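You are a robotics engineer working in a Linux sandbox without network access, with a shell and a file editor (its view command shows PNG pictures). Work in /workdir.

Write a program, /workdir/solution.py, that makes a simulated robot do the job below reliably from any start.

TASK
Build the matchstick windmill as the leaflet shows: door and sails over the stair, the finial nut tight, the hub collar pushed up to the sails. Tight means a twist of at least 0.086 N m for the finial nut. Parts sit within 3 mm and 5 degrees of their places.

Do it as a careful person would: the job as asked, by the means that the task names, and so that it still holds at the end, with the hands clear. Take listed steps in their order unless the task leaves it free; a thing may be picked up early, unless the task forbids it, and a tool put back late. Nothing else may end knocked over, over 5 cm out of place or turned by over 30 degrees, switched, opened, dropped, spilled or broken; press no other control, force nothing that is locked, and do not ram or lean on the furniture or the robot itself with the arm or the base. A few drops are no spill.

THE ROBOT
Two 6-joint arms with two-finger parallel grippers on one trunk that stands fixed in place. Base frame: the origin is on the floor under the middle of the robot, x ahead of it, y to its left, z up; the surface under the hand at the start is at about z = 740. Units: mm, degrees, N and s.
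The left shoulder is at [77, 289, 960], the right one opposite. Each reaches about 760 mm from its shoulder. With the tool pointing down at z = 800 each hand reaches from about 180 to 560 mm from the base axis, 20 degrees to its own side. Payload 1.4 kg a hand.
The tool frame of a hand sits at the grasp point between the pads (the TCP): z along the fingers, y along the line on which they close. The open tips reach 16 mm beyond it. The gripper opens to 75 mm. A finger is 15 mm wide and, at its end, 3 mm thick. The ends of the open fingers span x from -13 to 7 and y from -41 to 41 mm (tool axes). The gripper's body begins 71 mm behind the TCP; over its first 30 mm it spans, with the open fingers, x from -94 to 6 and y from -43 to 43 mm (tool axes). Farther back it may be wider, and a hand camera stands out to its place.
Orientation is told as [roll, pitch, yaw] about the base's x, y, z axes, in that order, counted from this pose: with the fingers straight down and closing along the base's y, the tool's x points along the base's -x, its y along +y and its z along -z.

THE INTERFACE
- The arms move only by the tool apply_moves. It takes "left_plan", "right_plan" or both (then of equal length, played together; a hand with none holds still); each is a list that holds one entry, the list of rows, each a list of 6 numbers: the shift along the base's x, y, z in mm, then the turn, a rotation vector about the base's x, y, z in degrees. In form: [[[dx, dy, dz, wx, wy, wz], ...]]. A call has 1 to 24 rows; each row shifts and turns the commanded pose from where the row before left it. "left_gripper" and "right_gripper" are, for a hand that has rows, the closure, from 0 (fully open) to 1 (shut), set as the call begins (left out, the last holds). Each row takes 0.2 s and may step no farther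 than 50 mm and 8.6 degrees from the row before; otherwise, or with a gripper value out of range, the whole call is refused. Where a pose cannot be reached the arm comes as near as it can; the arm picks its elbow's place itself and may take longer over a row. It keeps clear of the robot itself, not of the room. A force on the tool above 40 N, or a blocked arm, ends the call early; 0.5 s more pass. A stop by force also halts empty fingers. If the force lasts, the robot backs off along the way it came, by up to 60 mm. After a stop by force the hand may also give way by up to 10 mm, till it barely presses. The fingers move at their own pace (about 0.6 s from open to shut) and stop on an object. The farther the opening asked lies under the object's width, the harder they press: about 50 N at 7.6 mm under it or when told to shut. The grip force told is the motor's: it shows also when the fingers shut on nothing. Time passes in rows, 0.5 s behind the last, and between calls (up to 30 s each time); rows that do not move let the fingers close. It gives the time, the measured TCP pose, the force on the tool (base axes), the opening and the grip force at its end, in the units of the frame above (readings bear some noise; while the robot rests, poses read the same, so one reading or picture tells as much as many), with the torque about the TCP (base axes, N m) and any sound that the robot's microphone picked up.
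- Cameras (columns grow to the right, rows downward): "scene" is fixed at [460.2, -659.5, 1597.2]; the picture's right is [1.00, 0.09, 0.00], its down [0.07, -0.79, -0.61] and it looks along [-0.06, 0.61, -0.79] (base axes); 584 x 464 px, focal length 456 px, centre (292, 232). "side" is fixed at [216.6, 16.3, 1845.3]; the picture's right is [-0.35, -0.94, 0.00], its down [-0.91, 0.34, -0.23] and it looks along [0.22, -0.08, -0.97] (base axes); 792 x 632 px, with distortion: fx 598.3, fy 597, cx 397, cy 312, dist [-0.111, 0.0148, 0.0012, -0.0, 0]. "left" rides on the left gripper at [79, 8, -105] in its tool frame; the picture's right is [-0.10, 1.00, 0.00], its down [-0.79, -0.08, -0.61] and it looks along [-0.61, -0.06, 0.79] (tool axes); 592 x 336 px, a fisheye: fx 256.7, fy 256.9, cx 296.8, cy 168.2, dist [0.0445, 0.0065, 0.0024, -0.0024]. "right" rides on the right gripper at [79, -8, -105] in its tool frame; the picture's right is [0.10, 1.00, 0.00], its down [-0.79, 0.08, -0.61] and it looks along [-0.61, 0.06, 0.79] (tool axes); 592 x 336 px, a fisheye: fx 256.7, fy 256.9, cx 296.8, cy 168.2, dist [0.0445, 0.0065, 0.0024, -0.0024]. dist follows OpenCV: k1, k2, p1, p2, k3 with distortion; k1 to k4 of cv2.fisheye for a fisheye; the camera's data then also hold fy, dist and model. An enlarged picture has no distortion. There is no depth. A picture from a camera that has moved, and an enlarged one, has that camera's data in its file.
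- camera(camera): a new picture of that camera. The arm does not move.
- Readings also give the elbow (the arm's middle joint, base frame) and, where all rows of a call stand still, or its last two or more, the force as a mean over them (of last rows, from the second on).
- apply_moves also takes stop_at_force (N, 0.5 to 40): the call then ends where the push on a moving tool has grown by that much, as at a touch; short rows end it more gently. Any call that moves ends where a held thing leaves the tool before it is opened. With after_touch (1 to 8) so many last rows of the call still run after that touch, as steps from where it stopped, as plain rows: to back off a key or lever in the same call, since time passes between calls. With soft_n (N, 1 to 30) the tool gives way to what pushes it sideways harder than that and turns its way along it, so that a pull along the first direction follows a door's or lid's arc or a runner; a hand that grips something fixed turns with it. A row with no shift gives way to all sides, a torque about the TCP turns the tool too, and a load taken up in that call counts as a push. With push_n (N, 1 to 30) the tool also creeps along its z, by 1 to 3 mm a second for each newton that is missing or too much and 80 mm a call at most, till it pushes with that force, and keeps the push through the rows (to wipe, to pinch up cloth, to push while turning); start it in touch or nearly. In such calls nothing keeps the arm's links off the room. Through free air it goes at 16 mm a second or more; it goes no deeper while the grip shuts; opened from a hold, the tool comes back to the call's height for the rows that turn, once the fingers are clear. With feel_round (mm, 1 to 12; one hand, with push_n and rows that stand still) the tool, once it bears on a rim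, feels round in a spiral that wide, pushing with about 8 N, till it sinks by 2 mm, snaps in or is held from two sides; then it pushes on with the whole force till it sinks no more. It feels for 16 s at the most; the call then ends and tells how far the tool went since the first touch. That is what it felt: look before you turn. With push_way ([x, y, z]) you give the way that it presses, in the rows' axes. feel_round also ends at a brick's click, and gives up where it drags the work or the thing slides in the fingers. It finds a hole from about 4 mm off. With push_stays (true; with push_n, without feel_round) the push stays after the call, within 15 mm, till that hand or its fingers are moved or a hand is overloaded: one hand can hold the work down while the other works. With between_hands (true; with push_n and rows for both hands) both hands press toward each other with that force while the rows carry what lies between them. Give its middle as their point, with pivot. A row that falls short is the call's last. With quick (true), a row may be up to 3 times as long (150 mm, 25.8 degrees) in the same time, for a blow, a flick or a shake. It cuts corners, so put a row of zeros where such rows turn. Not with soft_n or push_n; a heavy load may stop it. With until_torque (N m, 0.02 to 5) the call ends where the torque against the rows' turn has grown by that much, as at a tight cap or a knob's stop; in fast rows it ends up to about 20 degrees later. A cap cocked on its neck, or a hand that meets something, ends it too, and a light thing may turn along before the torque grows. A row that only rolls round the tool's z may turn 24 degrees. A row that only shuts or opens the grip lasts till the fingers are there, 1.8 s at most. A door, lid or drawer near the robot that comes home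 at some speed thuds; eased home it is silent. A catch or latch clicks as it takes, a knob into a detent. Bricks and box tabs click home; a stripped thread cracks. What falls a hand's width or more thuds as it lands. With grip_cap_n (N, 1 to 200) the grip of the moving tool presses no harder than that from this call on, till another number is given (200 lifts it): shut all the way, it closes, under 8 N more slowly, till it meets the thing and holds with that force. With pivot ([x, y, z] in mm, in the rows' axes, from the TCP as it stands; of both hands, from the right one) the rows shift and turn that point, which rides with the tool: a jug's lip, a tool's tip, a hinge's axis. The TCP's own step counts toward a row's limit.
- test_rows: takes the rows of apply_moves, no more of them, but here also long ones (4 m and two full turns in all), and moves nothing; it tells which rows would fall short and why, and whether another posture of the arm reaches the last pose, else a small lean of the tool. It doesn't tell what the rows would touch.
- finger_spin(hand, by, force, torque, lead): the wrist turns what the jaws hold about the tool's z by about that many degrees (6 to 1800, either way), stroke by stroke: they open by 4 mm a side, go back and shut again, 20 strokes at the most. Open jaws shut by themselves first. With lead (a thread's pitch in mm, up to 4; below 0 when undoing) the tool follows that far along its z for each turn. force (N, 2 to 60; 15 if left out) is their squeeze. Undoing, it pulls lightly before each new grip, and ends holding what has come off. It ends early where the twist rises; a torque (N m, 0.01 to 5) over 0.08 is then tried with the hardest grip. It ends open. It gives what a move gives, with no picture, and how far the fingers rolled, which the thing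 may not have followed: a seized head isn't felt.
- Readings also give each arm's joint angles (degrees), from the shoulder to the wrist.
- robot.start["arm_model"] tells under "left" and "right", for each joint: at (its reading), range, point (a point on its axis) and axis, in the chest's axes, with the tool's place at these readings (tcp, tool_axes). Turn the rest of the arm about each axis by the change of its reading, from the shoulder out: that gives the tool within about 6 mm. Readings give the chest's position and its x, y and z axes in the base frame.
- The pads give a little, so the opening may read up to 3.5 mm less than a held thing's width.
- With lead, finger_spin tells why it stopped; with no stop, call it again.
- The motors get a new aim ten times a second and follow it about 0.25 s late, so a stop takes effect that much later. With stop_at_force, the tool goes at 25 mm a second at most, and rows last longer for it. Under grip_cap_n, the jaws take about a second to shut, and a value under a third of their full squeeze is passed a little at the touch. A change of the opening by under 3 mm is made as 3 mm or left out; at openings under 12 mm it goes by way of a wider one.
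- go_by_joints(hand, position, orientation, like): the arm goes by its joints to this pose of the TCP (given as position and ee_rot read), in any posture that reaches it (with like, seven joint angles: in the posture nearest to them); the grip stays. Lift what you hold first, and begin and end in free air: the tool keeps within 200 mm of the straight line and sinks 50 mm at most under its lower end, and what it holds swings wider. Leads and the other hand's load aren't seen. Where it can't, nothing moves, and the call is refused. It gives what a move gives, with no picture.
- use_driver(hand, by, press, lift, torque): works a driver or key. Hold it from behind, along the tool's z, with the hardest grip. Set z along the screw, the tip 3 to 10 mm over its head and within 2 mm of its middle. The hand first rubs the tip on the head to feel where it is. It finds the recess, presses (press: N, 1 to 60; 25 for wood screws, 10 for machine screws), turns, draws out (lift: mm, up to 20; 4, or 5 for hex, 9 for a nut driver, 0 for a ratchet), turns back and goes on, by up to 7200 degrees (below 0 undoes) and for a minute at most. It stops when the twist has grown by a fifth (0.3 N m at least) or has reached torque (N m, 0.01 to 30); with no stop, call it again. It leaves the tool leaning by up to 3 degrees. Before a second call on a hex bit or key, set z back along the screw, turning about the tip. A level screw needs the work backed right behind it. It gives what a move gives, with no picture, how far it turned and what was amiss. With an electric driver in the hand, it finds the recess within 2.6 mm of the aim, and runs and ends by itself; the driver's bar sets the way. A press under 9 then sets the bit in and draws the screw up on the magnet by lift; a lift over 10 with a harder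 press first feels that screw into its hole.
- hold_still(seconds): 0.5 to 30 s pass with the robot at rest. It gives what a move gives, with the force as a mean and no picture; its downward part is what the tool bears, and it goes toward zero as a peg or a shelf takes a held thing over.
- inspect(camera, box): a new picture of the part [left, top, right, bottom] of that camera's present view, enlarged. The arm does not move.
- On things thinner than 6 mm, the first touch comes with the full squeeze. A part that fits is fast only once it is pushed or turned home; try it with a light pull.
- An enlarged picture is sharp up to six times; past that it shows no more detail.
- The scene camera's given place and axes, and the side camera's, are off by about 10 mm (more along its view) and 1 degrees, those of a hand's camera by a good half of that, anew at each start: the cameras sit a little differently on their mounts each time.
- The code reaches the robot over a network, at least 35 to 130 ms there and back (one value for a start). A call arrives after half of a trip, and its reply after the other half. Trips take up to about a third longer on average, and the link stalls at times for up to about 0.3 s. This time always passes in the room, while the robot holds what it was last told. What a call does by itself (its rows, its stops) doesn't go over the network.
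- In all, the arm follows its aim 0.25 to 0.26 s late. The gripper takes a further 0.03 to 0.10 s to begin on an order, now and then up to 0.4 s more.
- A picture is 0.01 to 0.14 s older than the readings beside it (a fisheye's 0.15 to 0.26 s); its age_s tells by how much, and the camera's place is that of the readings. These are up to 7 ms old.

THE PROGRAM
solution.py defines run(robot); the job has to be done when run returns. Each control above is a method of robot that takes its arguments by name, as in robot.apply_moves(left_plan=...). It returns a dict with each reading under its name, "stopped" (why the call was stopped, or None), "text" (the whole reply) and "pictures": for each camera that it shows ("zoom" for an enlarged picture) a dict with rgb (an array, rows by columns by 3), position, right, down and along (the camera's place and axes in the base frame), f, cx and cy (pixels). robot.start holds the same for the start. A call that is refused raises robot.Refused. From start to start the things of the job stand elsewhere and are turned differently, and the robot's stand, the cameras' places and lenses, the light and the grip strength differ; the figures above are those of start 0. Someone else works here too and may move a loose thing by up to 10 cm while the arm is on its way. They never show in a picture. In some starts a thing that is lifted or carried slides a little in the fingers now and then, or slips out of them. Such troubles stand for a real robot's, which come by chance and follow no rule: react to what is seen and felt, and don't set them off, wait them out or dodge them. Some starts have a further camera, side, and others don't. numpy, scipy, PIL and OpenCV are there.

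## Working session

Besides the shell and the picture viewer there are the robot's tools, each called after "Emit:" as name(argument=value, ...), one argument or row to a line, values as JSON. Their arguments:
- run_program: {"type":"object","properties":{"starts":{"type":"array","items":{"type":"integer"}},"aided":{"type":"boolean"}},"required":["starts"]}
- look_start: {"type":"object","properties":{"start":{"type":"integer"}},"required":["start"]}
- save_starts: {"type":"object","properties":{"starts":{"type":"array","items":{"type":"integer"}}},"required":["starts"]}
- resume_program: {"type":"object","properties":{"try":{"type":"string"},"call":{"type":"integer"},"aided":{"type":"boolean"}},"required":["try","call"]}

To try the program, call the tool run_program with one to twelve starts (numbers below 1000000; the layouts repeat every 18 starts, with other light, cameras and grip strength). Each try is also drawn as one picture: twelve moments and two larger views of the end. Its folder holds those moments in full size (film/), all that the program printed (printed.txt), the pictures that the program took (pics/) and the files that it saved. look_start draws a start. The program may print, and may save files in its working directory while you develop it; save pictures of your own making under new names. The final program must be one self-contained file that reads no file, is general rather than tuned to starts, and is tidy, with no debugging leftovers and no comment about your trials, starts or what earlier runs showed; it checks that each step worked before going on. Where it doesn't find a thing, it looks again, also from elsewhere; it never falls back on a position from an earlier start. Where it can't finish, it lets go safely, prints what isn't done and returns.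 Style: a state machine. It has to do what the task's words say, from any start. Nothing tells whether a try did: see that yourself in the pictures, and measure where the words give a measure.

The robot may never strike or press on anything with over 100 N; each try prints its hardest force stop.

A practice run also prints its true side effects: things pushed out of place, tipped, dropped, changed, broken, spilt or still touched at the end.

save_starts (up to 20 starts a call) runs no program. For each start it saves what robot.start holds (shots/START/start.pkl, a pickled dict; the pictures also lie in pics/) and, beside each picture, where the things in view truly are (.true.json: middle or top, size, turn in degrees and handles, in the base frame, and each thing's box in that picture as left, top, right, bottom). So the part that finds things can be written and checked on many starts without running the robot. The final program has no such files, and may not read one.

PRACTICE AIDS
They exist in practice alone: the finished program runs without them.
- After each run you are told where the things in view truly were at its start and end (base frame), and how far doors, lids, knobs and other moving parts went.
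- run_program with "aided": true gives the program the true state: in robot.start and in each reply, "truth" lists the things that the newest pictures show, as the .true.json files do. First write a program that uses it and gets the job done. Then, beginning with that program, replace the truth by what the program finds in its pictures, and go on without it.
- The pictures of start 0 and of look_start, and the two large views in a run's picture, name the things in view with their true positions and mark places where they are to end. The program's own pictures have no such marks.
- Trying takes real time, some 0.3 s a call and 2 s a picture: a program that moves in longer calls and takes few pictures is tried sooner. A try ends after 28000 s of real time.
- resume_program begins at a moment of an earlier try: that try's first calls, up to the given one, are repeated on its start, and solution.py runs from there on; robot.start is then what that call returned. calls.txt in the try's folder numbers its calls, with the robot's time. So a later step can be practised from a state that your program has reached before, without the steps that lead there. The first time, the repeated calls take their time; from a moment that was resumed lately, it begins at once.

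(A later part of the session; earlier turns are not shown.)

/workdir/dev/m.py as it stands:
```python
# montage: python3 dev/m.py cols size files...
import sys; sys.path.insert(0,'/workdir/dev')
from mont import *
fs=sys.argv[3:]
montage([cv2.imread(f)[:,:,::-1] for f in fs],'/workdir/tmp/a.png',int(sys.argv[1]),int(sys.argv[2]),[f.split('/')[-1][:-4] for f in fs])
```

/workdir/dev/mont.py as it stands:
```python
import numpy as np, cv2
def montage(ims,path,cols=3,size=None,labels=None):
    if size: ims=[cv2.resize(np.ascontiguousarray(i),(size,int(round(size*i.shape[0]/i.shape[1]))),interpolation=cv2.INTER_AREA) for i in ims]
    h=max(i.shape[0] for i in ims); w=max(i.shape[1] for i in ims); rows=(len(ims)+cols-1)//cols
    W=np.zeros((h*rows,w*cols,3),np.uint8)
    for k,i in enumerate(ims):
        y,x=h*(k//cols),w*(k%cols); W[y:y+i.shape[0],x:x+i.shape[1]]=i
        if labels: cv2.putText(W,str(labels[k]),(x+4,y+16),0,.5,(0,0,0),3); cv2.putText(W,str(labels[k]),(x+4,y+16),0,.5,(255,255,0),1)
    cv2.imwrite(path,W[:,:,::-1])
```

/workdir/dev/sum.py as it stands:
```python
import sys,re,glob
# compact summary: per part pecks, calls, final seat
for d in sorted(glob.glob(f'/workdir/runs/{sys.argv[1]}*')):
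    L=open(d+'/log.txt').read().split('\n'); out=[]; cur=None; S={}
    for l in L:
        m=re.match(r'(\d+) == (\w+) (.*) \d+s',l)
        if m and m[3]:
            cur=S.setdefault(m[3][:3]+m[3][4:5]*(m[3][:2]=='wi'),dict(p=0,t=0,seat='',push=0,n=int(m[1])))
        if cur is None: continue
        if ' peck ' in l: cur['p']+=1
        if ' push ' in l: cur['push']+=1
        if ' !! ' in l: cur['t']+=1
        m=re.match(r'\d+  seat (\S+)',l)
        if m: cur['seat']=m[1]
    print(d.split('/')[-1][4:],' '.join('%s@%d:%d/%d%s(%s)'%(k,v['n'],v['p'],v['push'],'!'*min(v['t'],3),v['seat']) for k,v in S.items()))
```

```bash
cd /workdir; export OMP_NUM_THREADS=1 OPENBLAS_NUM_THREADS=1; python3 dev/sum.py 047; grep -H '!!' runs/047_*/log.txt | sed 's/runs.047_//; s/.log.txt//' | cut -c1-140
```

```text
start37 sta@57:2/0(0.2) doo@115:2/3(-0.0) wid @163:1/3(-0.1) gal@203:3/1(0.1) med@250:1/2(0.0) nar@288:2/1(0.3) hea@331:1/0(-0.1) roo@367:1/1(-0.0) fin@404:1/0!!!(6.3) tai@632:2/1(-0.1) win @694:1/3(0.9) red@737:2/4(0.4) blu@799:1/4(1.7) hub@847:2/2(0.1)
start39 sta@56:1/0(0.2) doo@81:1/1(0.1) wid @113:1/1(-0.3) gal@149:1/1(-0.0) med@182:1/1!(-0.1) nar@227:1/1(0.1) hea@259:1/1(-0.1) roo@309:1/1(-0.1) fin@362:1/0!!!(6.0) tai@580:1/1!(-0.2) win @654:1/3(0.9) red@713:2/3(1.0) blu@770:1/4!(1.3) hub@827:1/2!!(0.0)
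start43 sta@140:1/1(0.2) doo@170:1/1(0.2) wid @205:1/1(-0.4) gal@236:2/1(0.8) med@284:1/1(-0.0) nar@319:1/1(-0.1) hea@345:1/1(-0.1) roo@380:1/1(0.1) fin@421:1/0!(6.2) tai@669:1/1(-0.5) win @729:1/4(1.0) red@768:2/3(0.2) blu@818:2/2(0.6) hub@870:8/1!!!()
start44 sta@55:1/0(0.0) doo@101:1/2(0.1) wid @139:1/1(-0.4) gal@169:1/1(0.4) med@202:1/1(-0.1) nar@232:1/1(0.2) hea@267:1/1(0.2) roo@319:1/1(0.1) fin@359:1/0!!(6.0) tai@743:0/0!!!()
start46 sta@53:1/2(0.1) doo@108:1/1!(0.1) wid @155:1/1(-0.2) gal@189:2/1(0.0) med@236:1/1(0.0) nar@269:1/0(0.1) hea@303:1/1!(0.4) roo@388:1/1(0.1) fin@445:1/0!!!(5.8) tai@656:1/1(-0.5) win @711:1/4!(0.8) red@762:0/0!!!()
start47 sta@52:2/1(0.2) doo@97:1/1!(0.1) wid @155:1/1(-0.2) gal@191:4/0(0.2) med@259:2/1(-0.2) nar@298:3/1(0.2) hea@347:1/1(0.0) roo@387:1/1(0.1) fin@423:1/0(6.1) tai@750:1/1(-0.3) win @798:1/5(0.3) red@847:2/5(0.3) blu@901:1/3(1.3) hub@941:1/1(-0.2)
start37:410 !! the finial nut lies otherwise than was thought confirm<take<take<run
start37:416 !! the finial nut lies otherwise than was thought confirm<take<take<run
start37:422 !! the finial nut lies otherwise than was thought confirm<take<take<run
start39:194 !! the left arm fell short run<follow<reach_in<grip<take
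start39:519 !! the finial nut is not seen on its screw watch_nut<screw_down<tighten<run
start39:530 !! the finial nut is not seen on its screw watch_nut<screw_down<tighten<run
start39:540 !! the finial nut is not seen on its screw watch_nut<screw_down<tighten<run
start39:593 !! something keeps the fingers from the tail vane grip<take<take<run
start39:781 !! the blue sail is not where it was confirm<take<take<run
start39:849 !! the left hand finds no place to look from go_to_best<watch<present<present<run
start39:852 !! the left hand finds no place to look from go_to_best<watch<present<present<run
start43:19 !! the right camera does not find the ground calibrate<calibrate<run
start43:30 !! the right camera does not find the ground calibrate<calibrate<run
start43:41 !! the right camera does not find the ground calibrate<calibrate<run
start43:52 !! the right camera does not find the ground calibrate<calibrate<run
start43:63 !! the right camera does not find the ground calibrate<calibrate<run
start43:426 !! the finial nut lies otherwise than was thought confirm<take<take<run
start43:892 !! the hub collar is not where it was examine<locate<run
start43:919 !! the hub collar is not where it was confirm<take<take<run
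start43:945 !! the hub collar is not where it was examine<locate<run
start43:1034 !! the hub collar is not where it was examine<locate<run
start43:1062 !! the hub collar is not where it was examine<locate<run
start43:1183 !! the hub collar does not go on join<run
start44:370 !! the finial nut lies otherwise than was thought confirm<take<take<run
start44:531 !! the fingers have not closed on the finial nut as they should close_on<twist<<genexpr><screw_down<tighten
start44:767 !! no hand can take the tail vane to its place plan<to_seat<plan<run
start44:770 !! no hand can take the tail vane to its place plan<to_seat<plan<run
start44:773 !! no hand can take the tail vane to its place plan<to_seat<plan<run
start44:781 !! no hand can take the tail vane to its place plan<to_seat<plan<run
start44:783 !! no hand can take the tail vane to its place plan<to_seat<plan<run
start44:785 !! no hand can take the tail vane to its place plan<to_seat<plan<run
start44:793 !! no hand can take the tail vane to its place plan<to_seat<plan<run
start44:795 !! no hand can take the tail vane to its place plan<to_seat<plan<run
start44:797 !! no hand can take the tail vane to its place plan<to_seat<plan<run
start44:805 !! no hand can take the tail vane to its place plan<to_seat<plan<run
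start46:113 !! the door tier lies otherwise than was thought confirm<take<take<run
start46:313 !! the head is not where it was confirm<take<take<run
start46:616 !! no hand can take the roof to its place plan<in_place<straighten<straighten<run
start46:624 !! no hand can take the roof to its place plan<in_place<straighten<straighten<run
start46:632 !! no hand can take the roof to its place plan<in_place<straighten<straighten<run
start46:640 !! no hand can take the roof to its place plan<in_place<straighten<straighten<run
start46:648 !! no hand can take the roof to its place plan<in_place<straighten<straighten<run
start46:716 !! the wind shaft lies otherwise than was thought confirm<take<take<run
start46:771 !! the fingers have not closed on the red sail as they should close_on<grip<take<take<run
start46:781 !! the fingers have not closed on the red sail as they should close_on<grip<take<take<run
start46:792 !! the fingers have not closed on the red sail as they should close_on<grip<take<take<run
start46:809 !! the fingers have not closed on the red sail as they should close_on<grip<take<take<run
start47:108 !! the left arm was stopped: stopped in row 9 (left hand): the held thing left the tool; the commanded pose is now the measured 
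```

```bash
cd /workdir; export OMP_NUM_THREADS=1 OPENBLAS_NUM_THREADS=1; cat > dev/lg.sh <<'E'
#!/bin/bash
# lg.sh RUN FROM TO [all]
awk -v a=$2 -v b=$3 '$1+0>=a && $1+0<=b' /workdir/runs/$1/log.txt | if [ -z "$4" ]; then grep -vE "^[0-9]+  joint|== (make_room|plan|locate|accept)"; else cat; fi | sed 's/-0\.0/0/g; s/0\.0\([] |]\)/0\1/g' | cut -c1-165
E
chmod +x dev/lg.sh; dev/lg.sh 047_start44 743 770; dev/lg.sh 047_start46 600 617;  dev/lg.sh 047_start46 762 795; O=runs/047_start44/o; P=runs/047_start46/o;  python3 dev/m.py 4 400 $O/07[56]*_{conf,load}* $P/07[67]*_{conf,seen}*; ls $O/07[56]* $P/07[67]*
```

```text
743  mill sta 0.7/2.3(0.8) doo 0.7/1.9(0.9) wid 1.2/2.5(0.9) gal 1.3/1.9(0.7) med 1.7/0.7(0.9) nar 1.7/0.8(0.9) hea 2.2/0.5(0.8) roo 2.1/3.1(0.8) fin 1.4/3.5(0.7) ca
743  yaws [-1.8 -2.5 -1.9 -0.7 -0.5  1.1]
746  holder 0.7 1.2
746  seen tail vane [  69.5 -365.2   26.4] up [01, 01, 1.0] s0.73 c1.2 lead inf n1
749  holder 0.6 1.1
749  seen tail vane [  70.1 -364.6   26.2] up [02, 01, 1.0] s0.64 c1.1 lead inf n2
749  plan RL cost 29.1 w 5 open 21 21 lean 5 q [ 33.  45.  91.  50.  90. -22.]
749 == take tail vane 2166s
753  confirm [-0.1 -0.4 -0.1|-0.9 -0.1 0.1] s0.61 c0.9 cam 0.81/75
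755  missed [-1.3 3.8 0.5|0.3 -0.2 -1.1]
756  closed 4.6 5
758  load [-0.7 -0.1 0.1|-0.2 0.5 0] s0.60 c1.2 n1 cam 0.86/83
758  plan RL cost 26.9 w 5 open None 21 lean 5 q [ 33.  45.  92.  49.  90. -22.]
758 == set_down tail vane 2180s
761  load [3.0 4.5 -3.1|10.2 -5.7 0.3] s0.78 c1.3 n5 cam 0.77/123
767  confirm [0.1 -0.1 0|0 0 0.3] s0.42 c0.6 cam 0.77/75
767  seen tail vane [-119.2 -215.3   18.1] up [0.38, 0.0, -0.92] s0.88 c1.1 lead 4.1 n1
767 !! no hand can take the tail vane to its place plan<to_seat<plan<run
767 == recover tail vane 2204s
770 !! no hand can take the tail vane to its place plan<to_seat<plan<run
770 == recover tail vane 2212s
600  closed 16.0 17.8
601   <apply_moves> stopped in row 12 (left hand): the torque grew by the amount asked; the commanded pose is now the measured one
602  stroke 25.0 True [0.0, 0.01, 0.1]
605  closed 16.0 17.8
606   <apply_moves> stopped in row 12 (left hand): the torque grew by the amount asked; the commanded pose is now the measured one
607  stroke 25.0 True [0.0, 0.01, 0.15]
610 == review finial nut 1542s
616  mill sta 0.5/0.9(0.9) doo 0.2/1.6(1.0) wid 0.3/0.8(0.9) gal 0.5/0.4(0.7) med 0.5/1.9(1.0) nar 0.5/4.5(1.0) hea 1.2/7.7(0.9) roo 0.5/6.5(0.9) fin 0.9/0.9(0.8) ca
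616  yaws [-1.6 -0.8  0.4  1.9  4.5  7.4]
616 == straighten finial nut 1552s
616 !! no hand can take the roof to its place plan<in_place<straighten<straighten<run
616 == recover finial nut 1552s
762  seat 0.8 aside 0.1 abs [-0.4 -2.3 -1.4|0.2 -2.3 3.1]
762  plan L cost 23.1 w 5 open 11 21 lean 40 q [  0.  37.  71.  69.  52. -87.]
762 == take red sail 1790s
767  confirm [0 -0.1 0|0.1 0 0.1] s0.74 c1.1 cam 0.89/178
769  missed [-1.0 0.2 0.8|-0.1 -0.1 -0.1]
771  closed 0 5
771 !! the fingers have not closed on the red sail as they should close_on<grip<take<take<run
771 == recover red sail 1800s
774  plan L cost 29.1 w 5 open 11 21 lean 40 q [  0.  37.  71.  70.  52. -87.]
774 == take red sail 1802s
777  confirm [0 0.1 0|0.1 0 -1.0] s0.73 c1.3 cam 0.86/150
779  missed [1.9 -0.3 1.6|0.1 0.1 -0.1]
781  closed 0 5
781 !! the fingers have not closed on the red sail as they should close_on<grip<take<take<run
781 == recover red sail 1807s
785  plan L cost 35.2 w 5 open 11 21 lean 40 q [  0.  37.  71.  70.  52. -87.]
785 == take red sail 1810s
788  confirm [0 0.1 0|0 0 0] s0.74 c1.1 cam 0.86/144
790  missed [2.3 -0.8 1.4|0 0.2 -0.1]
792  closed 0 5
792 !! the fingers have not closed on the red sail as they should close_on<grip<take<take<run
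792 == recover red sail 1814s
runs/047_start44/o/0753_confirm_tail.jpg
runs/047_start44/o/0758_load0_tail.jpg
runs/047_start44/o/0761_load0_tail.jpg
runs/047_start44/o/0767_confirm_tail.jpg
runs/047_start44/o/0767_seen_tail.jpg
runs/047_start46/o/0762_joint0_wind.jpg
runs/047_start46/o/0762_joint1_wind.jpg
runs/047_start46/o/0767_confirm_red .jpg
runs/047_start46/o/0777_confirm_red .jpg[ WARN:0@0.037] global loadsave.cpp:275 findDecoder imread_('runs/047_start46/o/07[67]*_seen*'): can't open/read file: check file path/integrity
Traceback (most recent call last):
  File "/workdir/dev/m.py", line 5, in <module>
    montage([cv2.imread(f)[:,:,::-1] for f in fs],'/workdir/tmp/a.png',int(sys.argv[1]),int(sys.argv[2]),[f.split('/')[-1][:-4] for f in fs])
             ~~~~~~~~~~~~~^^^^^^^^^^
TypeError: 'NoneType' object is not subscriptable
```

View /workdir/tmp/a.png

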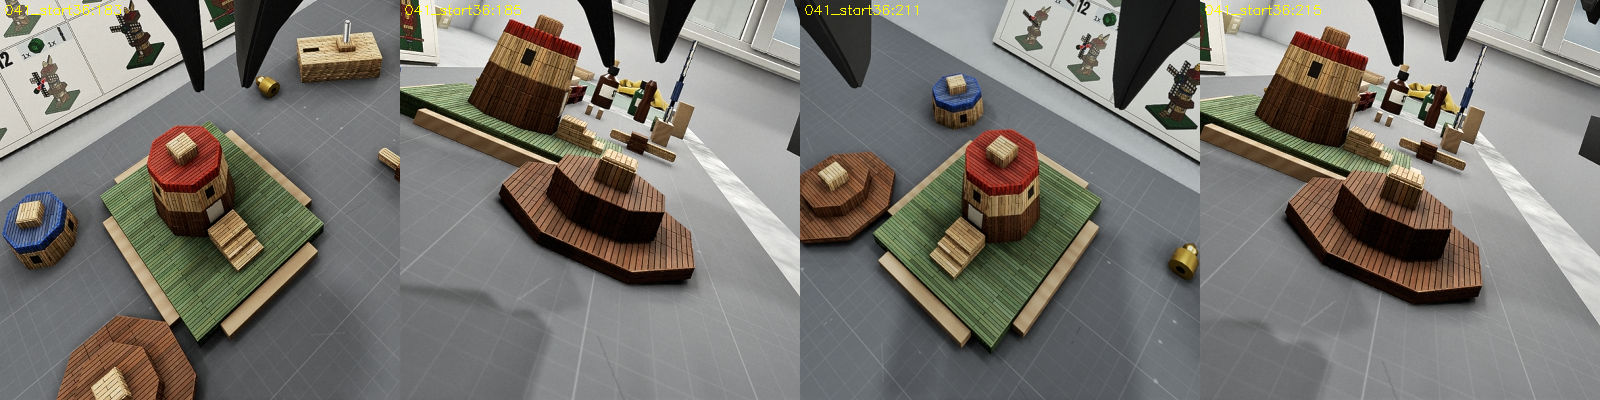

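```bash
cd /workdir; wc -l src/*.py; ls runs | tail -12
```

```text
   121 src/a_geometry.py
   176 src/b_arm.py
   137 src/c_shapes.py
   116 src/d_kit.py
   372 src/e_vision.py
   102 src/f_space.py
   240 src/g_hand.py
   404 src/h_scene.py
   276 src/i_parts.py
   238 src/j_plan.py
   396 src/k_find.py
   336 src/l_work.py
   186 src/m_screw.py
   233 src/n_job.py
  3333 total
041_start45
042_start45
043_start45
044_start45
045_start45
046_start45
047_start37
047_start39
047_start43
047_start44
047_start46
047_start47
```

```bash
cd /workdir; cat src/n_job.py
```

```text
from m_screw import *

# ----------------------------------------------------------------------------
# The job, as a state machine: each state does one step and gives the next state
# ----------------------------------------------------------------------------

SETBACKS_ALLOWED = 12   # for each part
CARRIES_ALLOWED = 16    # for each part


class Job:
    def __init__(self, robot):
        self.scene = Scene(robot)
        self.parts = self.scene.parts = make_parts(self.scene.ground)
        self.finder = Finder(self.scene)
        self.worker = Screwer(self.scene, self.finder)
        named = {part.name: part for part in self.parts}
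        self.roof, self.nut, self.collar = named["roof"], named["finial nut"], named["hub collar"]
        self.tower = self.parts[self.parts.index(named["door tier"]):self.parts.index(self.roof)]
        self.part, self.move = None, None
        self.done, self.twists = set(), 0
        self.setbacks, self.carries = collections.Counter(), collections.Counter()

    def run(self, state=None):
        state = state or self.choose
        while state:
            note('state', self, state)  #dev
            try:
                state = state()
            except (Trouble, self.scene.robot.Refused) as trouble:
                print(f"setback: {trouble}")
                note('trouble', trouble)  #dev
                self.setbacks[self.part] += 1
                if state == self.give_up:
                    break
                state = self.recover if self.setbacks[self.part] <= SETBACKS_ALLOWED else self.give_up
        self.report()

    def choose(self):
        """Picks the first step that is not done."""
        if any(hand.load for hand in self.scene.hands):
            return self.plan
        if "calibrate" not in self.done:
            return self.calibrate
        if "survey" not in self.done:
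            return self.survey
        for self.part in self.parts:
            if not self.part.built:
                return self.locate
            if self.part is self.nut and "tighten" not in self.done:
                return self.tighten
            if self.part is self.nut and "straighten" not in self.done:
                return self.review
        return self.finish if "inspect" in self.done else self.inspect

    def calibrate(self):
        for hand in self.scene.hands:
            if len(hand.model.sightings) < 3:
                self.scene.calibrate(hand)
            self.scene.park(hand)
        self.done.add("calibrate")
        return self.choose

    def survey(self):
        for swing in (0, 40 * DEG):
            if any(part.pose is None and part.holder is None for part in self.parts):
                self.finder.survey(swing)
        self.scene.keep_out = [self.scene.surroundings]
        self.done.add("survey")
        return self.choose

    def locate(self):
        """Finds the next part: on its seat, if it may have got there, or else on the table."""
        part = self.part
        if part.handled and (part.pose is None or part.is_at_seat(part.pose)):
            self.worker.face_seat(part)
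            if self.worker.check_seat(part, self.scene.hands[0]) is None:
                part.forget()
            elif part.is_seated():
                return self.accept
            elif part.is_caught():
                return self.nudge if part.level else self.press_home
        if part.pose is None:
            self.finder.search(part)
        self.finder.examine(part)
        return self.make_room

    def make_room(self):
        """Turns to a neighbour first, if that is in the way."""
        self.part = Planner(self.scene, self.part).hindrance() or self.part
        self.finder.examine(self.part)
        return self.plan

    def plan(self):
        """Plans the next carry: toward the seat, or aside for a part whose turn has not come."""
        planner = Planner(self.scene, self.part)
        self.move = planner.to_seat() if self.part is self.scene.next_part() else planner.to_mat()
        note('plan', planner, self.move)  #dev
        if not self.move.hand.load:
            return self.take
        return self.present if self.move.final else self.set_down

    def take(self):
        self.carries[self.part] += 1
        if self.carries[self.part] > CARRIES_ALLOWED:
            return self.give_up
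        self.worker.take(self.part, self.move)
        return self.plan

    def set_down(self):
        self.worker.set_down(self.move)
        return self.choose

    def present(self):
        hand = self.move.hand
        meant = self.worker.present(self.move)
        mm, degrees = self.part.apart(meant, hand.load.pose)
        return self.join if mm < 3 and degrees < 8 else self.plan

    def join(self):
        hand, worker = self.move.hand, self.worker
        push = worker.start_thread if self.part is self.nut else worker.slide_on if self.part.level else worker.press_down
        if not any(worker.enter(hand, 0.4 * (attempt > 2)) and push(hand) for attempt in range(8)):
            raise Trouble(f"the {self.part.name} does not go on")
        return self.let_go

    def let_go(self):
        part, hand = self.part, self.move.hand
        self.worker.let_go(hand, self.move.leave_opening)
        self.worker.check_seat(part, hand)
        if part.level and part.is_caught() and not part.is_seated():
            return self.nudge
        return self.accept

    def accept(self):
        if not self.part.is_seated():
            raise Trouble(f"the {self.part.name} is not seen on its seat")
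        self.part.built = True
        return self.choose

    def press_home(self):
        """Grips an upright part again that has stayed short of its seat, and presses it down."""
        part = self.part
        self.move = Planner(self.scene, part).in_place([part.goal() @ inv(part.pose)])
        self.worker.come_to_seat(part, self.move)
        self.worker.grip(part, self.move, part.pose @ self.move.grasp.tool)
        self.worker.press_down(self.move.hand)
        return self.let_go

    def nudge(self):
        """Pushes a level part home that is already on its guide."""
        part = self.part
        motions = [part.goal(share * part.miss(part.pose)[0] - PUSH_GAP) @ inv(part.pose) for share in (0.5, 0)]
        self.move = Planner(self.scene, part, grasps=part.pushes()).in_place(motions)
        self.worker.come_to_seat(part, self.move)
        self.worker.nudge(part, self.move)
        return self.accept

    def tighten(self):
        self.worker.screw_down(self.nut)
        self.done.add("tighten")
        return self.choose

    def review(self):
        """Looks the mill over; notes the parts that have come off it, and whether the tower is twisted."""
        self.worker.face_mill()
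        missing = self.worker.survey_mill(self.scene.hands)
        for part in reversed(missing):
            if not any(other.built and other.parent is part for other in self.parts):
                part.forget()
        if not self.nut.built:
            self.done -= {"tighten", "straighten"}
        if "tighten" in self.done and not missing and self.twists < 5 and self.worker.next_twist(self.tower, 1.5):
            return self.straighten
        self.done |= {"straighten"} if "tighten" in self.done else set()
        return self.choose

    def straighten(self):
        self.twists += 1
        self.worker.straighten(self.tower, self.roof)
        return self.review

    def inspect(self):
        """Looks the finished mill over, and checks once more that the collar is up to the sails."""
        if self.review() == self.straighten:
            return self.straighten
        if all(part.built for part in self.parts):
            collar = self.collar
            self.worker.face_seat(collar)
            collar.built = self.worker.check_seat(collar, self.scene.hands[0]) is not None and collar.is_seated()
            if not collar.built:
                raise Trouble("the hub collar is not seen up against the sails")
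            self.done.add("inspect")
        return self.choose

    def recover(self):
        """Gets the hands clear after a setback; if they keep coming, frees the hands and looks the mill over."""
        scene = self.scene
        if self.move:
            self.move.part.shunned.append((self.move.hand, self.move.grasp))
            self.move = None
        for hand in sorted(scene.hands, key=lambda hand: hand.load is not None):
            with contextlib.suppress(Trouble):
                self.worker.get_clear(hand)
        holder = next((hand for hand in scene.hands if hand.load), None)
        if holder:
            with contextlib.suppress(NoWay):
                scene.park(scene.other(holder))
        if self.setbacks[self.part] % 3 or not self.parts[0].built:
            return self.choose
        if holder:
            self.worker.set_down(Planner(scene, holder.load.part).to_mat())
        return self.review

    def give_up(self):
        for hand in self.scene.hands:
            self.worker.get_clear(hand)
            if hand.load:
                self.worker.set_down(Planner(self.scene, hand.load.part).to_mat())
        return self.finish

    def finish(self):
        for hand in self.scene.hands:
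            self.scene.park(hand)

    def report(self):
        undone = [f"the {part.name} is not on" for part in self.parts if not part.built]
        undone += ["the finial nut is not tight"] * ("tighten" not in self.done)
        print("not done: " + "; ".join(undone) if undone else "the windmill is built")


def run(robot):
    Job(robot).run()
```

```bash
cd /workdir; cat src/i_parts.py
```

```text
from h_scene import *

# ----------------------------------------------------------------------------
# The parts: how each can rest, how it can be held, and where it goes
# ----------------------------------------------------------------------------


def turns_about(axis, count):
    return list(pose(turn(axis, np.arange(count) * 2 * np.pi / count)))


ANYWHERE = (-200, 200)
LIFT = 34.0             # how far a part is lifted straight up
HOVER = 12.0            # how far a part waits before it meets its parent
PUSH_GAP = 4.0          # how far the finger tips wait before a part that they are going to push


class Grip:
    """Two faces that lie across y, and the turns that give the part's like pairs of faces.

    The pads should cover the faces, which span xs and zs, about the point best. The finger tips
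    keep a margin inside x_room and z_room, on the sides that they point toward, and the fingers
    keep off the spans in the_way. They may open wider than the faces by any of spares.
    """

    def __init__(self, width, xs, zs, best, x_room=ANYWHERE, z_room=ANYWHERE, turns=(np.eye(4),),
                 margins=(4, 2.5), cost=0, the_way=((0, 0), (0, 0)), spares=(16, 10, 6)):
        self.width, self.spans, self.best = width, np.array([xs, zs], float), np.array(best, float)
        self.room, self.turns, self.margins, self.cost = np.array([x_room, z_room]), turns, margins, cost
        self.the_way, self.spares = the_way, spares

    def placements(self):
        """For each way the fingers can point, the best tool poses and their costs."""
        def lattice(spans, step):
            return np.stack(np.meshgrid(*(np.arange(low + step / 2, high, step) for low, high in spans)),
                            -1).reshape(-1, 2)

        def under_finger(points):
            across, along = np.moveaxis(points, -1, 0)
            return (along < 0) & (along > -26) & (across < 6) & (across > 0.8 * along - 6.9)

        near = np.clip(self.spans, self.best[:, None] - 16, self.best[:, None] + 16)
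        face, tips = lattice(near, 1.5), lattice(self.best[:, None] + [-12, 12], 1)
        obstacle = lattice(self.the_way, 0.5)
        for sign, angle in itertools.product((1, -1), range(0, 360, 10)):
            rot = aligning(Y, sign * Y) @ turn(Y, angle * DEG)
            axes = rot[::2, ::2]
            covered, blocked = (under_finger((points - tips[:, None]) @ axes) for points in (face, obstacle))
            count = covered.sum(1) + 1e-6
            cost = 9 * np.exp(-count * 1.5 ** 2 / 60) + norm(covered @ face / count[:, None] - self.best) / 2.5
            corners = tips[:, None] + np.outer([-6.9, 6], axes[:, 0])
            inside = np.c_[corners.min(1) - self.room[:, 0], self.room[:, 1] - corners.max(1)]
            inside = inside[:, np.r_[-axes[:, 1], axes[:, 1]] > -0.1].min(1) - 100 * blocked.any(1)
            for k in {np.where(inside >= margin, cost, np.inf).argmin() for margin in self.margins}:
                if inside[k] >= min(self.margins) and count[k] * 1.5 ** 2 > 26:
                    tip = np.array([tips[k, 0], 0, tips[k, 1]])
                    yield pose(rot, tip - rot @ (0, 0, FINGER[0][0])), self.cost + cost[k]


class Grasp:
    """The tool's pose in a part's frame, the width it closes on, and how much less it is liked."""

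    def __init__(self, tool, width, cost, openings):
        self.tool, self.width, self.cost, self.openings = tool, width, cost, openings


class Part(Body):
    """A part of the kit. It goes along way, over the last depth mm, to its seat on its parent.

    Its mouth has to pass a tight place on its guide gate mm before the seat, and is then turned on
    by twist. From catch mm beyond the gate it stays on by itself. Once let go, it may fall short of
    its seat by leeway mm, which is more where a later step takes it home. A level part slides best
    if it lifts the front of its parent by rise degrees; it may be let go halt mm early, and then pushed.
    """

    def __init__(self, name, solids, symmetries, grips, parent, seat, depth, way=-Z):
        super().__init__(Shape(solids), None)
        self.name, self.symmetries, self.grips = name, symmetries, grips
        self.parent, self.seat, self.depth, self.way = parent, seat, depth, way
        self.mouth, self.gate, self.twist = way * (self.shape.corners @ way).max(), depth, 0.0
        self.level = abs(way[2]) < 0.5
        self.guide, self.catch, self.leeway, self.rise = parent, 4.5 if self.level else 2, 1.8, 0.0
        self.holder, self.least_tilt, self.halt = None, 15 * DEG, 0.0
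        self.sighting, self.last_place, self.shunned = None, None, []
        self.in_holder = self.handled = self.built = False
        self.skin = Skin(self.shape)
        shares = np.bincount(self.skin.sample_materials, minlength=STEEL)[:STEEL]
        self.colour = np.argmax(shares * np.where(np.arange(STEEL) == WOOD, 0.25, 1))
        self.showiness = self.skin.areas.mean() * np.mean(self.skin.materials < STEEL) * (2 + (self.colour != WOOD))
        self.rests = self.find_rests()
        self.ups = np.array([(rest @ s)[2, :3] for rest, _ in self.rests for s in symmetries])
        self.lookalikes = self.find_lookalikes()
        self.grasps = self.find_grasps()

    def find_rests(self):
        """The unlike ways to lie on a plane at height 0, each with the tilt that it can stand."""
        hulls = [ConvexHull(corners) for corners, material in self.shape.solids if material != DARK]
        mass = np.average([h.points.mean(0) for h in hulls], 0, [h.volume for h in hulls])
        corners, rests = np.vstack([h.points for h in hulls]), []
        for *down, offset in np.unique(ConvexHull(corners).equations.round(4), axis=0):
            rest = pose(aligning(down, -Z), (0, 0, -offset))
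            rest[:2, 3] = -apply(rest, self.shape.centre)[:2]
            points, middle = apply(rest, corners), apply(rest, mass)
            foot = ConvexHull(points[points[:, 2] < 0.3, :2], qhull_options="QJ").equations
            tilt = np.arctan2(-(foot[:, :2] @ middle[:2] + foot[:, 2]).max(), middle[2])
            alike = any((s[:3, :3] @ down) @ other[2, :3] < -0.98 for s in self.symmetries for other, _ in rests)
            if tilt > 5 * DEG and not alike:
                rests.append((rest, tilt))
        return sorted(rests, key=lambda r: -r[0][2, 2] - r[1] / 10)

    def find_lookalikes(self):
        """The turns that are no symmetries and yet leave the part looking much the same."""
        corners = max(self.shape.solids, key=lambda solid: ConvexHull(solid[0]).volume)[0]
        middles = [(corners.min(0) + corners.max(0)) / 2, self.shape.centre]
        found = [np.eye(4)]
        for axis, eighths in itertools.product((Z, X, Y), range(1, 8)):
            turns = [about(middle, turn(axis, eighths * 45 * DEG)) for middle in middles]
            offs = [np.abs(self.shape.distance(apply(turned, self.skin.samples))).mean() for turned in turns]
            turned = turns[np.argmin(offs)]
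            if min(offs) < 0.085 * self.shape.radius and all(self.apart(turned, other)[1] > 20 for other in found):
                found.append(turned)
        return found[1:]

    def apart(self, a, b):
        """By how many mm and degrees two poses differ, symmetries aside."""
        cosine = (np.einsum("sij,ij->s", np.array(self.symmetries)[:, :3, :3], a[:3, :3].T @ b[:3, :3]).max() - 1) / 2
        return norm(apply(a, self.shape.centre) - apply(b, self.shape.centre)), np.arccos(np.clip(cosine, -1, 1)) / DEG

    def tilt(self, at):
        """By how much a pose is off the nearest way to rest."""
        return np.arccos(min((self.ups @ at[2, :3]).max(), 1))

    def turned(self, poses, vectors):
        """A stack of poses, each turned about the part's middle by a rotation vector."""
        centres = apply(poses, self.shape.centre[None])[:, 0]
        rots = Rotation.from_rotvec(vectors).as_matrix() @ poses[:, :3, :3]
        return pose(rots, centres - rots @ self.shape.centre)

    def find_grasps(self):
        """All ways to put the pads on the gripping places without the hand meeting the part."""
        grasps, itself = [], [Body(self.shape, np.eye(4))]
        for grip in self.grips:
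            tools, costs = (np.array(a) for a in zip(*grip.placements()))

            def fits(opening, backs, room):
                balls, ways = gripper_balls(opening), [grip.turns[0] @ tools @ shift(0, 0, -back) for back in backs]
                return np.min([clearance(apply(way, balls[:, :3]), balls[:, 3], itself, 3) for way in ways], 0) > room

            openings = [min(grip.width + spare, FULL_OPENING) for spare in grip.spares]
            opened = np.transpose([fits(opening, (0, 8, 16, 28), 0.25) for opening in openings])
            for k in np.flatnonzero(fits(grip.width + 2.5, (0,), 0.1) & opened.any(1)):
                wide = list(itertools.compress(openings, opened[k]))
                grasps += [Grasp(turned @ tools[k], grip.width, costs[k], wide) for turned in grip.turns]
        return grasps

    def pushes(self):
        """Ways to put the finger tips before a level part: shut at the shaft's end, or else astride the shaft."""
        opening = 0.0 if self.guide is self.parent else 15.5
        face, tip = shift((self.shape.low[0] - PUSH_GAP) * X), shift(-FINGER[0][1], 0, -FINGER[0][0])
        return [Grasp(face @ rolled @ pose(tool_axes(0, lean * DEG)) @ tip, opening, 0, [opening])
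                for rolled in turns_about(X, 16) for lean in (48, 58, 68)]

    def forget(self):
        if self.pose is not None:
            self.last_place = self.centre
        self.pose, self.sighting, self.in_holder, self.built = None, None, False, False

    def goal(self, short=0.0):
        """The pose that falls short of the seat by so much."""
        return self.parent.pose @ shift(-short * self.way) @ self.seat

    def place(self):
        """The pose in a mill that is built without any play."""
        return (self.parent.place() if isinstance(self.parent, Part) else self.parent.pose) @ self.seat

    def miss(self, at):
        """How far a pose falls short of the seat, and how far its mouth lies beside the way there."""
        off = (apply(at, self.mouth) - apply(self.goal(), self.mouth)) @ self.parent.pose[:3, :3]
        return -off @ self.way, norm(np.cross(off, self.way))

    def skew(self):
        """The motion by which the guide is off its seat on the parent."""
        return np.eye(4) if self.guide is self.parent else self.guide.pose @ inv(self.guide.goal())

    def entered(self, at):
        """How far the mouth has got beyond the gate."""
        return self.gate - self.miss(inv(self.skew()) @ at)[0]

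    def astray(self, at):
        """How far the mouth lies beside the guide's opening."""
        return self.miss(inv(self.skew()) @ at)[1]

    def is_caught(self):
        return self.pose is not None and self.is_at_seat(self.pose) and self.entered(self.pose) > self.catch

    def is_seated(self):
        return self.is_caught() and self.miss(self.pose)[0] < self.leeway

    def is_at_seat(self, at):
        """Whether a pose lies on the last stretch of the way to the seat."""
        short, aside = self.miss(at) if self.guide.built else (np.inf, np.inf)
        return -6 < short < self.depth + 6 and aside < 8

    def lift(self, at):
        """The motion that takes the part from a pose into free air: off its seat, or else straight up."""
        if self.is_at_seat(at):
            return self.goal(self.depth + HOVER) @ inv(self.goal(self.miss(at)[0]))
        return shift(LIFT * Z)


def make_parts(ground):
    """The parts in the leaflet's order."""
    once, square, eighths = turns_about(Z, 1), turns_about(Z, 4), turns_about(Z, 8)[:4]

    def by_peg(z, cost):
        return Grip(16, (-8, 8), (z, z + 10), (0, z + 5), z_room=(z, 200), turns=square[:2], cost=cost)

    def by_wall(width):
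        half = 0.207 * width
        return Grip(width - 2, (-half, half), (0, 30), (0, 18), (-half - 4, half + 4), (0, 200), eighths, (8,))

    def tier(name, width, band, parent, height):
        return Part(name, tier_solids(width, band), square, [by_wall(width), by_peg(30, 3)],
                    parent, shift(0, 0, height), 11)

    def sail(name, colour, seat, depth):
        blades = [end @ pose(turn(Z, 90 * DEG)) for end in turns_about(X, 2)]
        grips = [Grip(5, (21.3, 65.9), (-11.8, 11.8), (y, 0), (18, 200), (-11.8, 11.8), blades, (4,), cost)
                 for y, cost in ((35, 0), (52, 1))]
        grips.append(Grip(23.5, (-3.5, 3.5), (-11.7, 11.7), (0, 0), (-3.5, 3.5), turns=[pose(turn(X, 90 * DEG))],
                          margins=(1.5, -0.6), cost=3))
        grips.append(Grip(23.5, (-3.5, 3.5), (2, 11.7), (0, 7), (-3.5, 3.5), turns=turns_about(X, 2),
                          margins=(-0.6,), cost=8, the_way=((-3, 3), (-2.75, 2.75)), spares=(6,)))
        part = Part(name, sail_solids(colour), [a @ b for a in turns_about(X, 2) for b in turns_about(Z, 2)],
                    grips, head, shaft.seat @ seat, depth, X)
        part.lookalikes += [shift(0, -10.6, 0), shift(0, 10.6, 0)]
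        return part

    stair = Part("stair", stair_solids(), once, [Grip(24, (-4, 16), (0, 13), (7, 7), z_room=(0, 200), margins=(4, 2))],
                 ground, shift(-38, 0, 12), 7)
    door = Part("door tier", door_tier_solids(), once, [by_wall(60), by_peg(30, 3)], ground, shift(TOWER_ON_GROUND), 11)
    wide = tier("wide tier", 55, RED, door, 30)
    by_boss = Grip(49, (-10, 10), (5, 18), (0, 12), z_room=(5, 200), turns=eighths)
    gallery = Part("gallery", gallery_solids(), square, [by_boss, by_peg(18, 2)], wide, shift(0, 0, 30), 11)
    medium = tier("medium tier", 49, BLUE, gallery, 18)
    narrow = tier("narrow tier", 44, GREEN, medium, 30)
    by_sides = Grip(40, (-30, 45), (0, 26), (2, 15), z_room=(0, 200), margins=(6,))
    by_top = Grip(15, (-7.5, 7.5), (26, 34), (0, 30), z_room=(26, 200), turns=square[1:2], margins=(1.5,), cost=5)
    by_height = Grip(26, (12, 45), (-20, 20), (22, 0), z_room=(-20, 20), turns=[pose(turn(X, 90 * DEG), (0, 0, 13))],
                     margins=(6,), cost=2, the_way=((-10, 10), (-10, 10)))
    head = Part("head", head_solids(), once, [by_sides, by_top, by_height], narrow, shift(0, 0, 30), 11)
    roof = Part("roof", roof_solids(), square,
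                [Grip(44, (-22, 22), (0, 9), (0, 5), z_room=(0, 200), turns=square[:2], margins=(0.4,))],
                head, shift(0, 0, 26), 31.5)
    by_rim = Grip(17.8, (-3.5, 3.5), (0, 12), (0, 6), (-8.9, 8.9), (-1, 200), turns_about(Z, 24)[:12], (3,))
    nut = Part("finial nut", nut_solids(), turns_about(Z, 24), [by_rim], head, shift(0, 0, 48), 9.5)
    by_faces = [Grip(5, (-7.5, 26.5), (18, 46), best, z_room=(13, 200), margins=(6,), cost=cost)
                for best, cost in (((4, 31), 0), ((13, 37), 2))]
    by_edges = Grip(34, (-2.5, 2.5), (27, 39), (0, 33), (-2.5, 2.5), turns=[pose(turn(Z, 90 * DEG), (9.5, 0, 0))],
                    margins=(-0.3,), cost=6)
    vane = Part("tail vane", vane_solids(), once, by_faces + [by_edges], head, shift(33.5, 0, 13), 13)
    by_block = Grip(16, (-16, 0), (-8, 8), (-8, 0), (-200, 0), (-8, 8), turns_about(X, 4)[:2])
    shaft = Part("wind shaft", shaft_solids(), turns_about(X, 4), [by_block], head, shift(-30, 0, 15.4), 19, X)
    red = sail("red sail", RED, shift(-19.5, 0, 0), 29.5)
    blue = sail("blue sail", BLUE, pose(turn(X, 90 * DEG), (-26.5, 0, 0)), 22.5)
    by_flats = Grip(22, (-6, 6), (-4.6, 4.6), (0, 0), (-6, 6), (-11, 11), turns_about(X, 8)[:4], (3, 2))
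    collar = Part("hub collar", collar_solids(), [a @ b for a in turns_about(X, 4) for b in turns_about(Z, 2)],
                  [by_flats], head, shaft.seat @ shift(-36, 0, 0), 15.5, X)
    nut.least_tilt = vane.least_tilt = 7 * DEG
    roof.gate, vane.catch, shaft.catch, shaft.rise, collar.catch = 22.5, 5, 7.5, 1.5, 6
    nut.twist, nut.catch, nut.leeway = -70 * DEG, 1.5, 8
    shaft.leeway, red.leeway, blue.leeway, collar.leeway = 2.5, 2.5, 2.5, 1.3
    red.guide = blue.guide = collar.guide = shaft
    collar.halt = 4.0
    vane.holder, blue.holder = shift(60, -365, 0), pose(turn(X, 90 * DEG), (-100, -275, 66))
    return [stair, door, wide, gallery, medium, narrow, head, roof, nut, vane, shaft, red, blue, collar]
```

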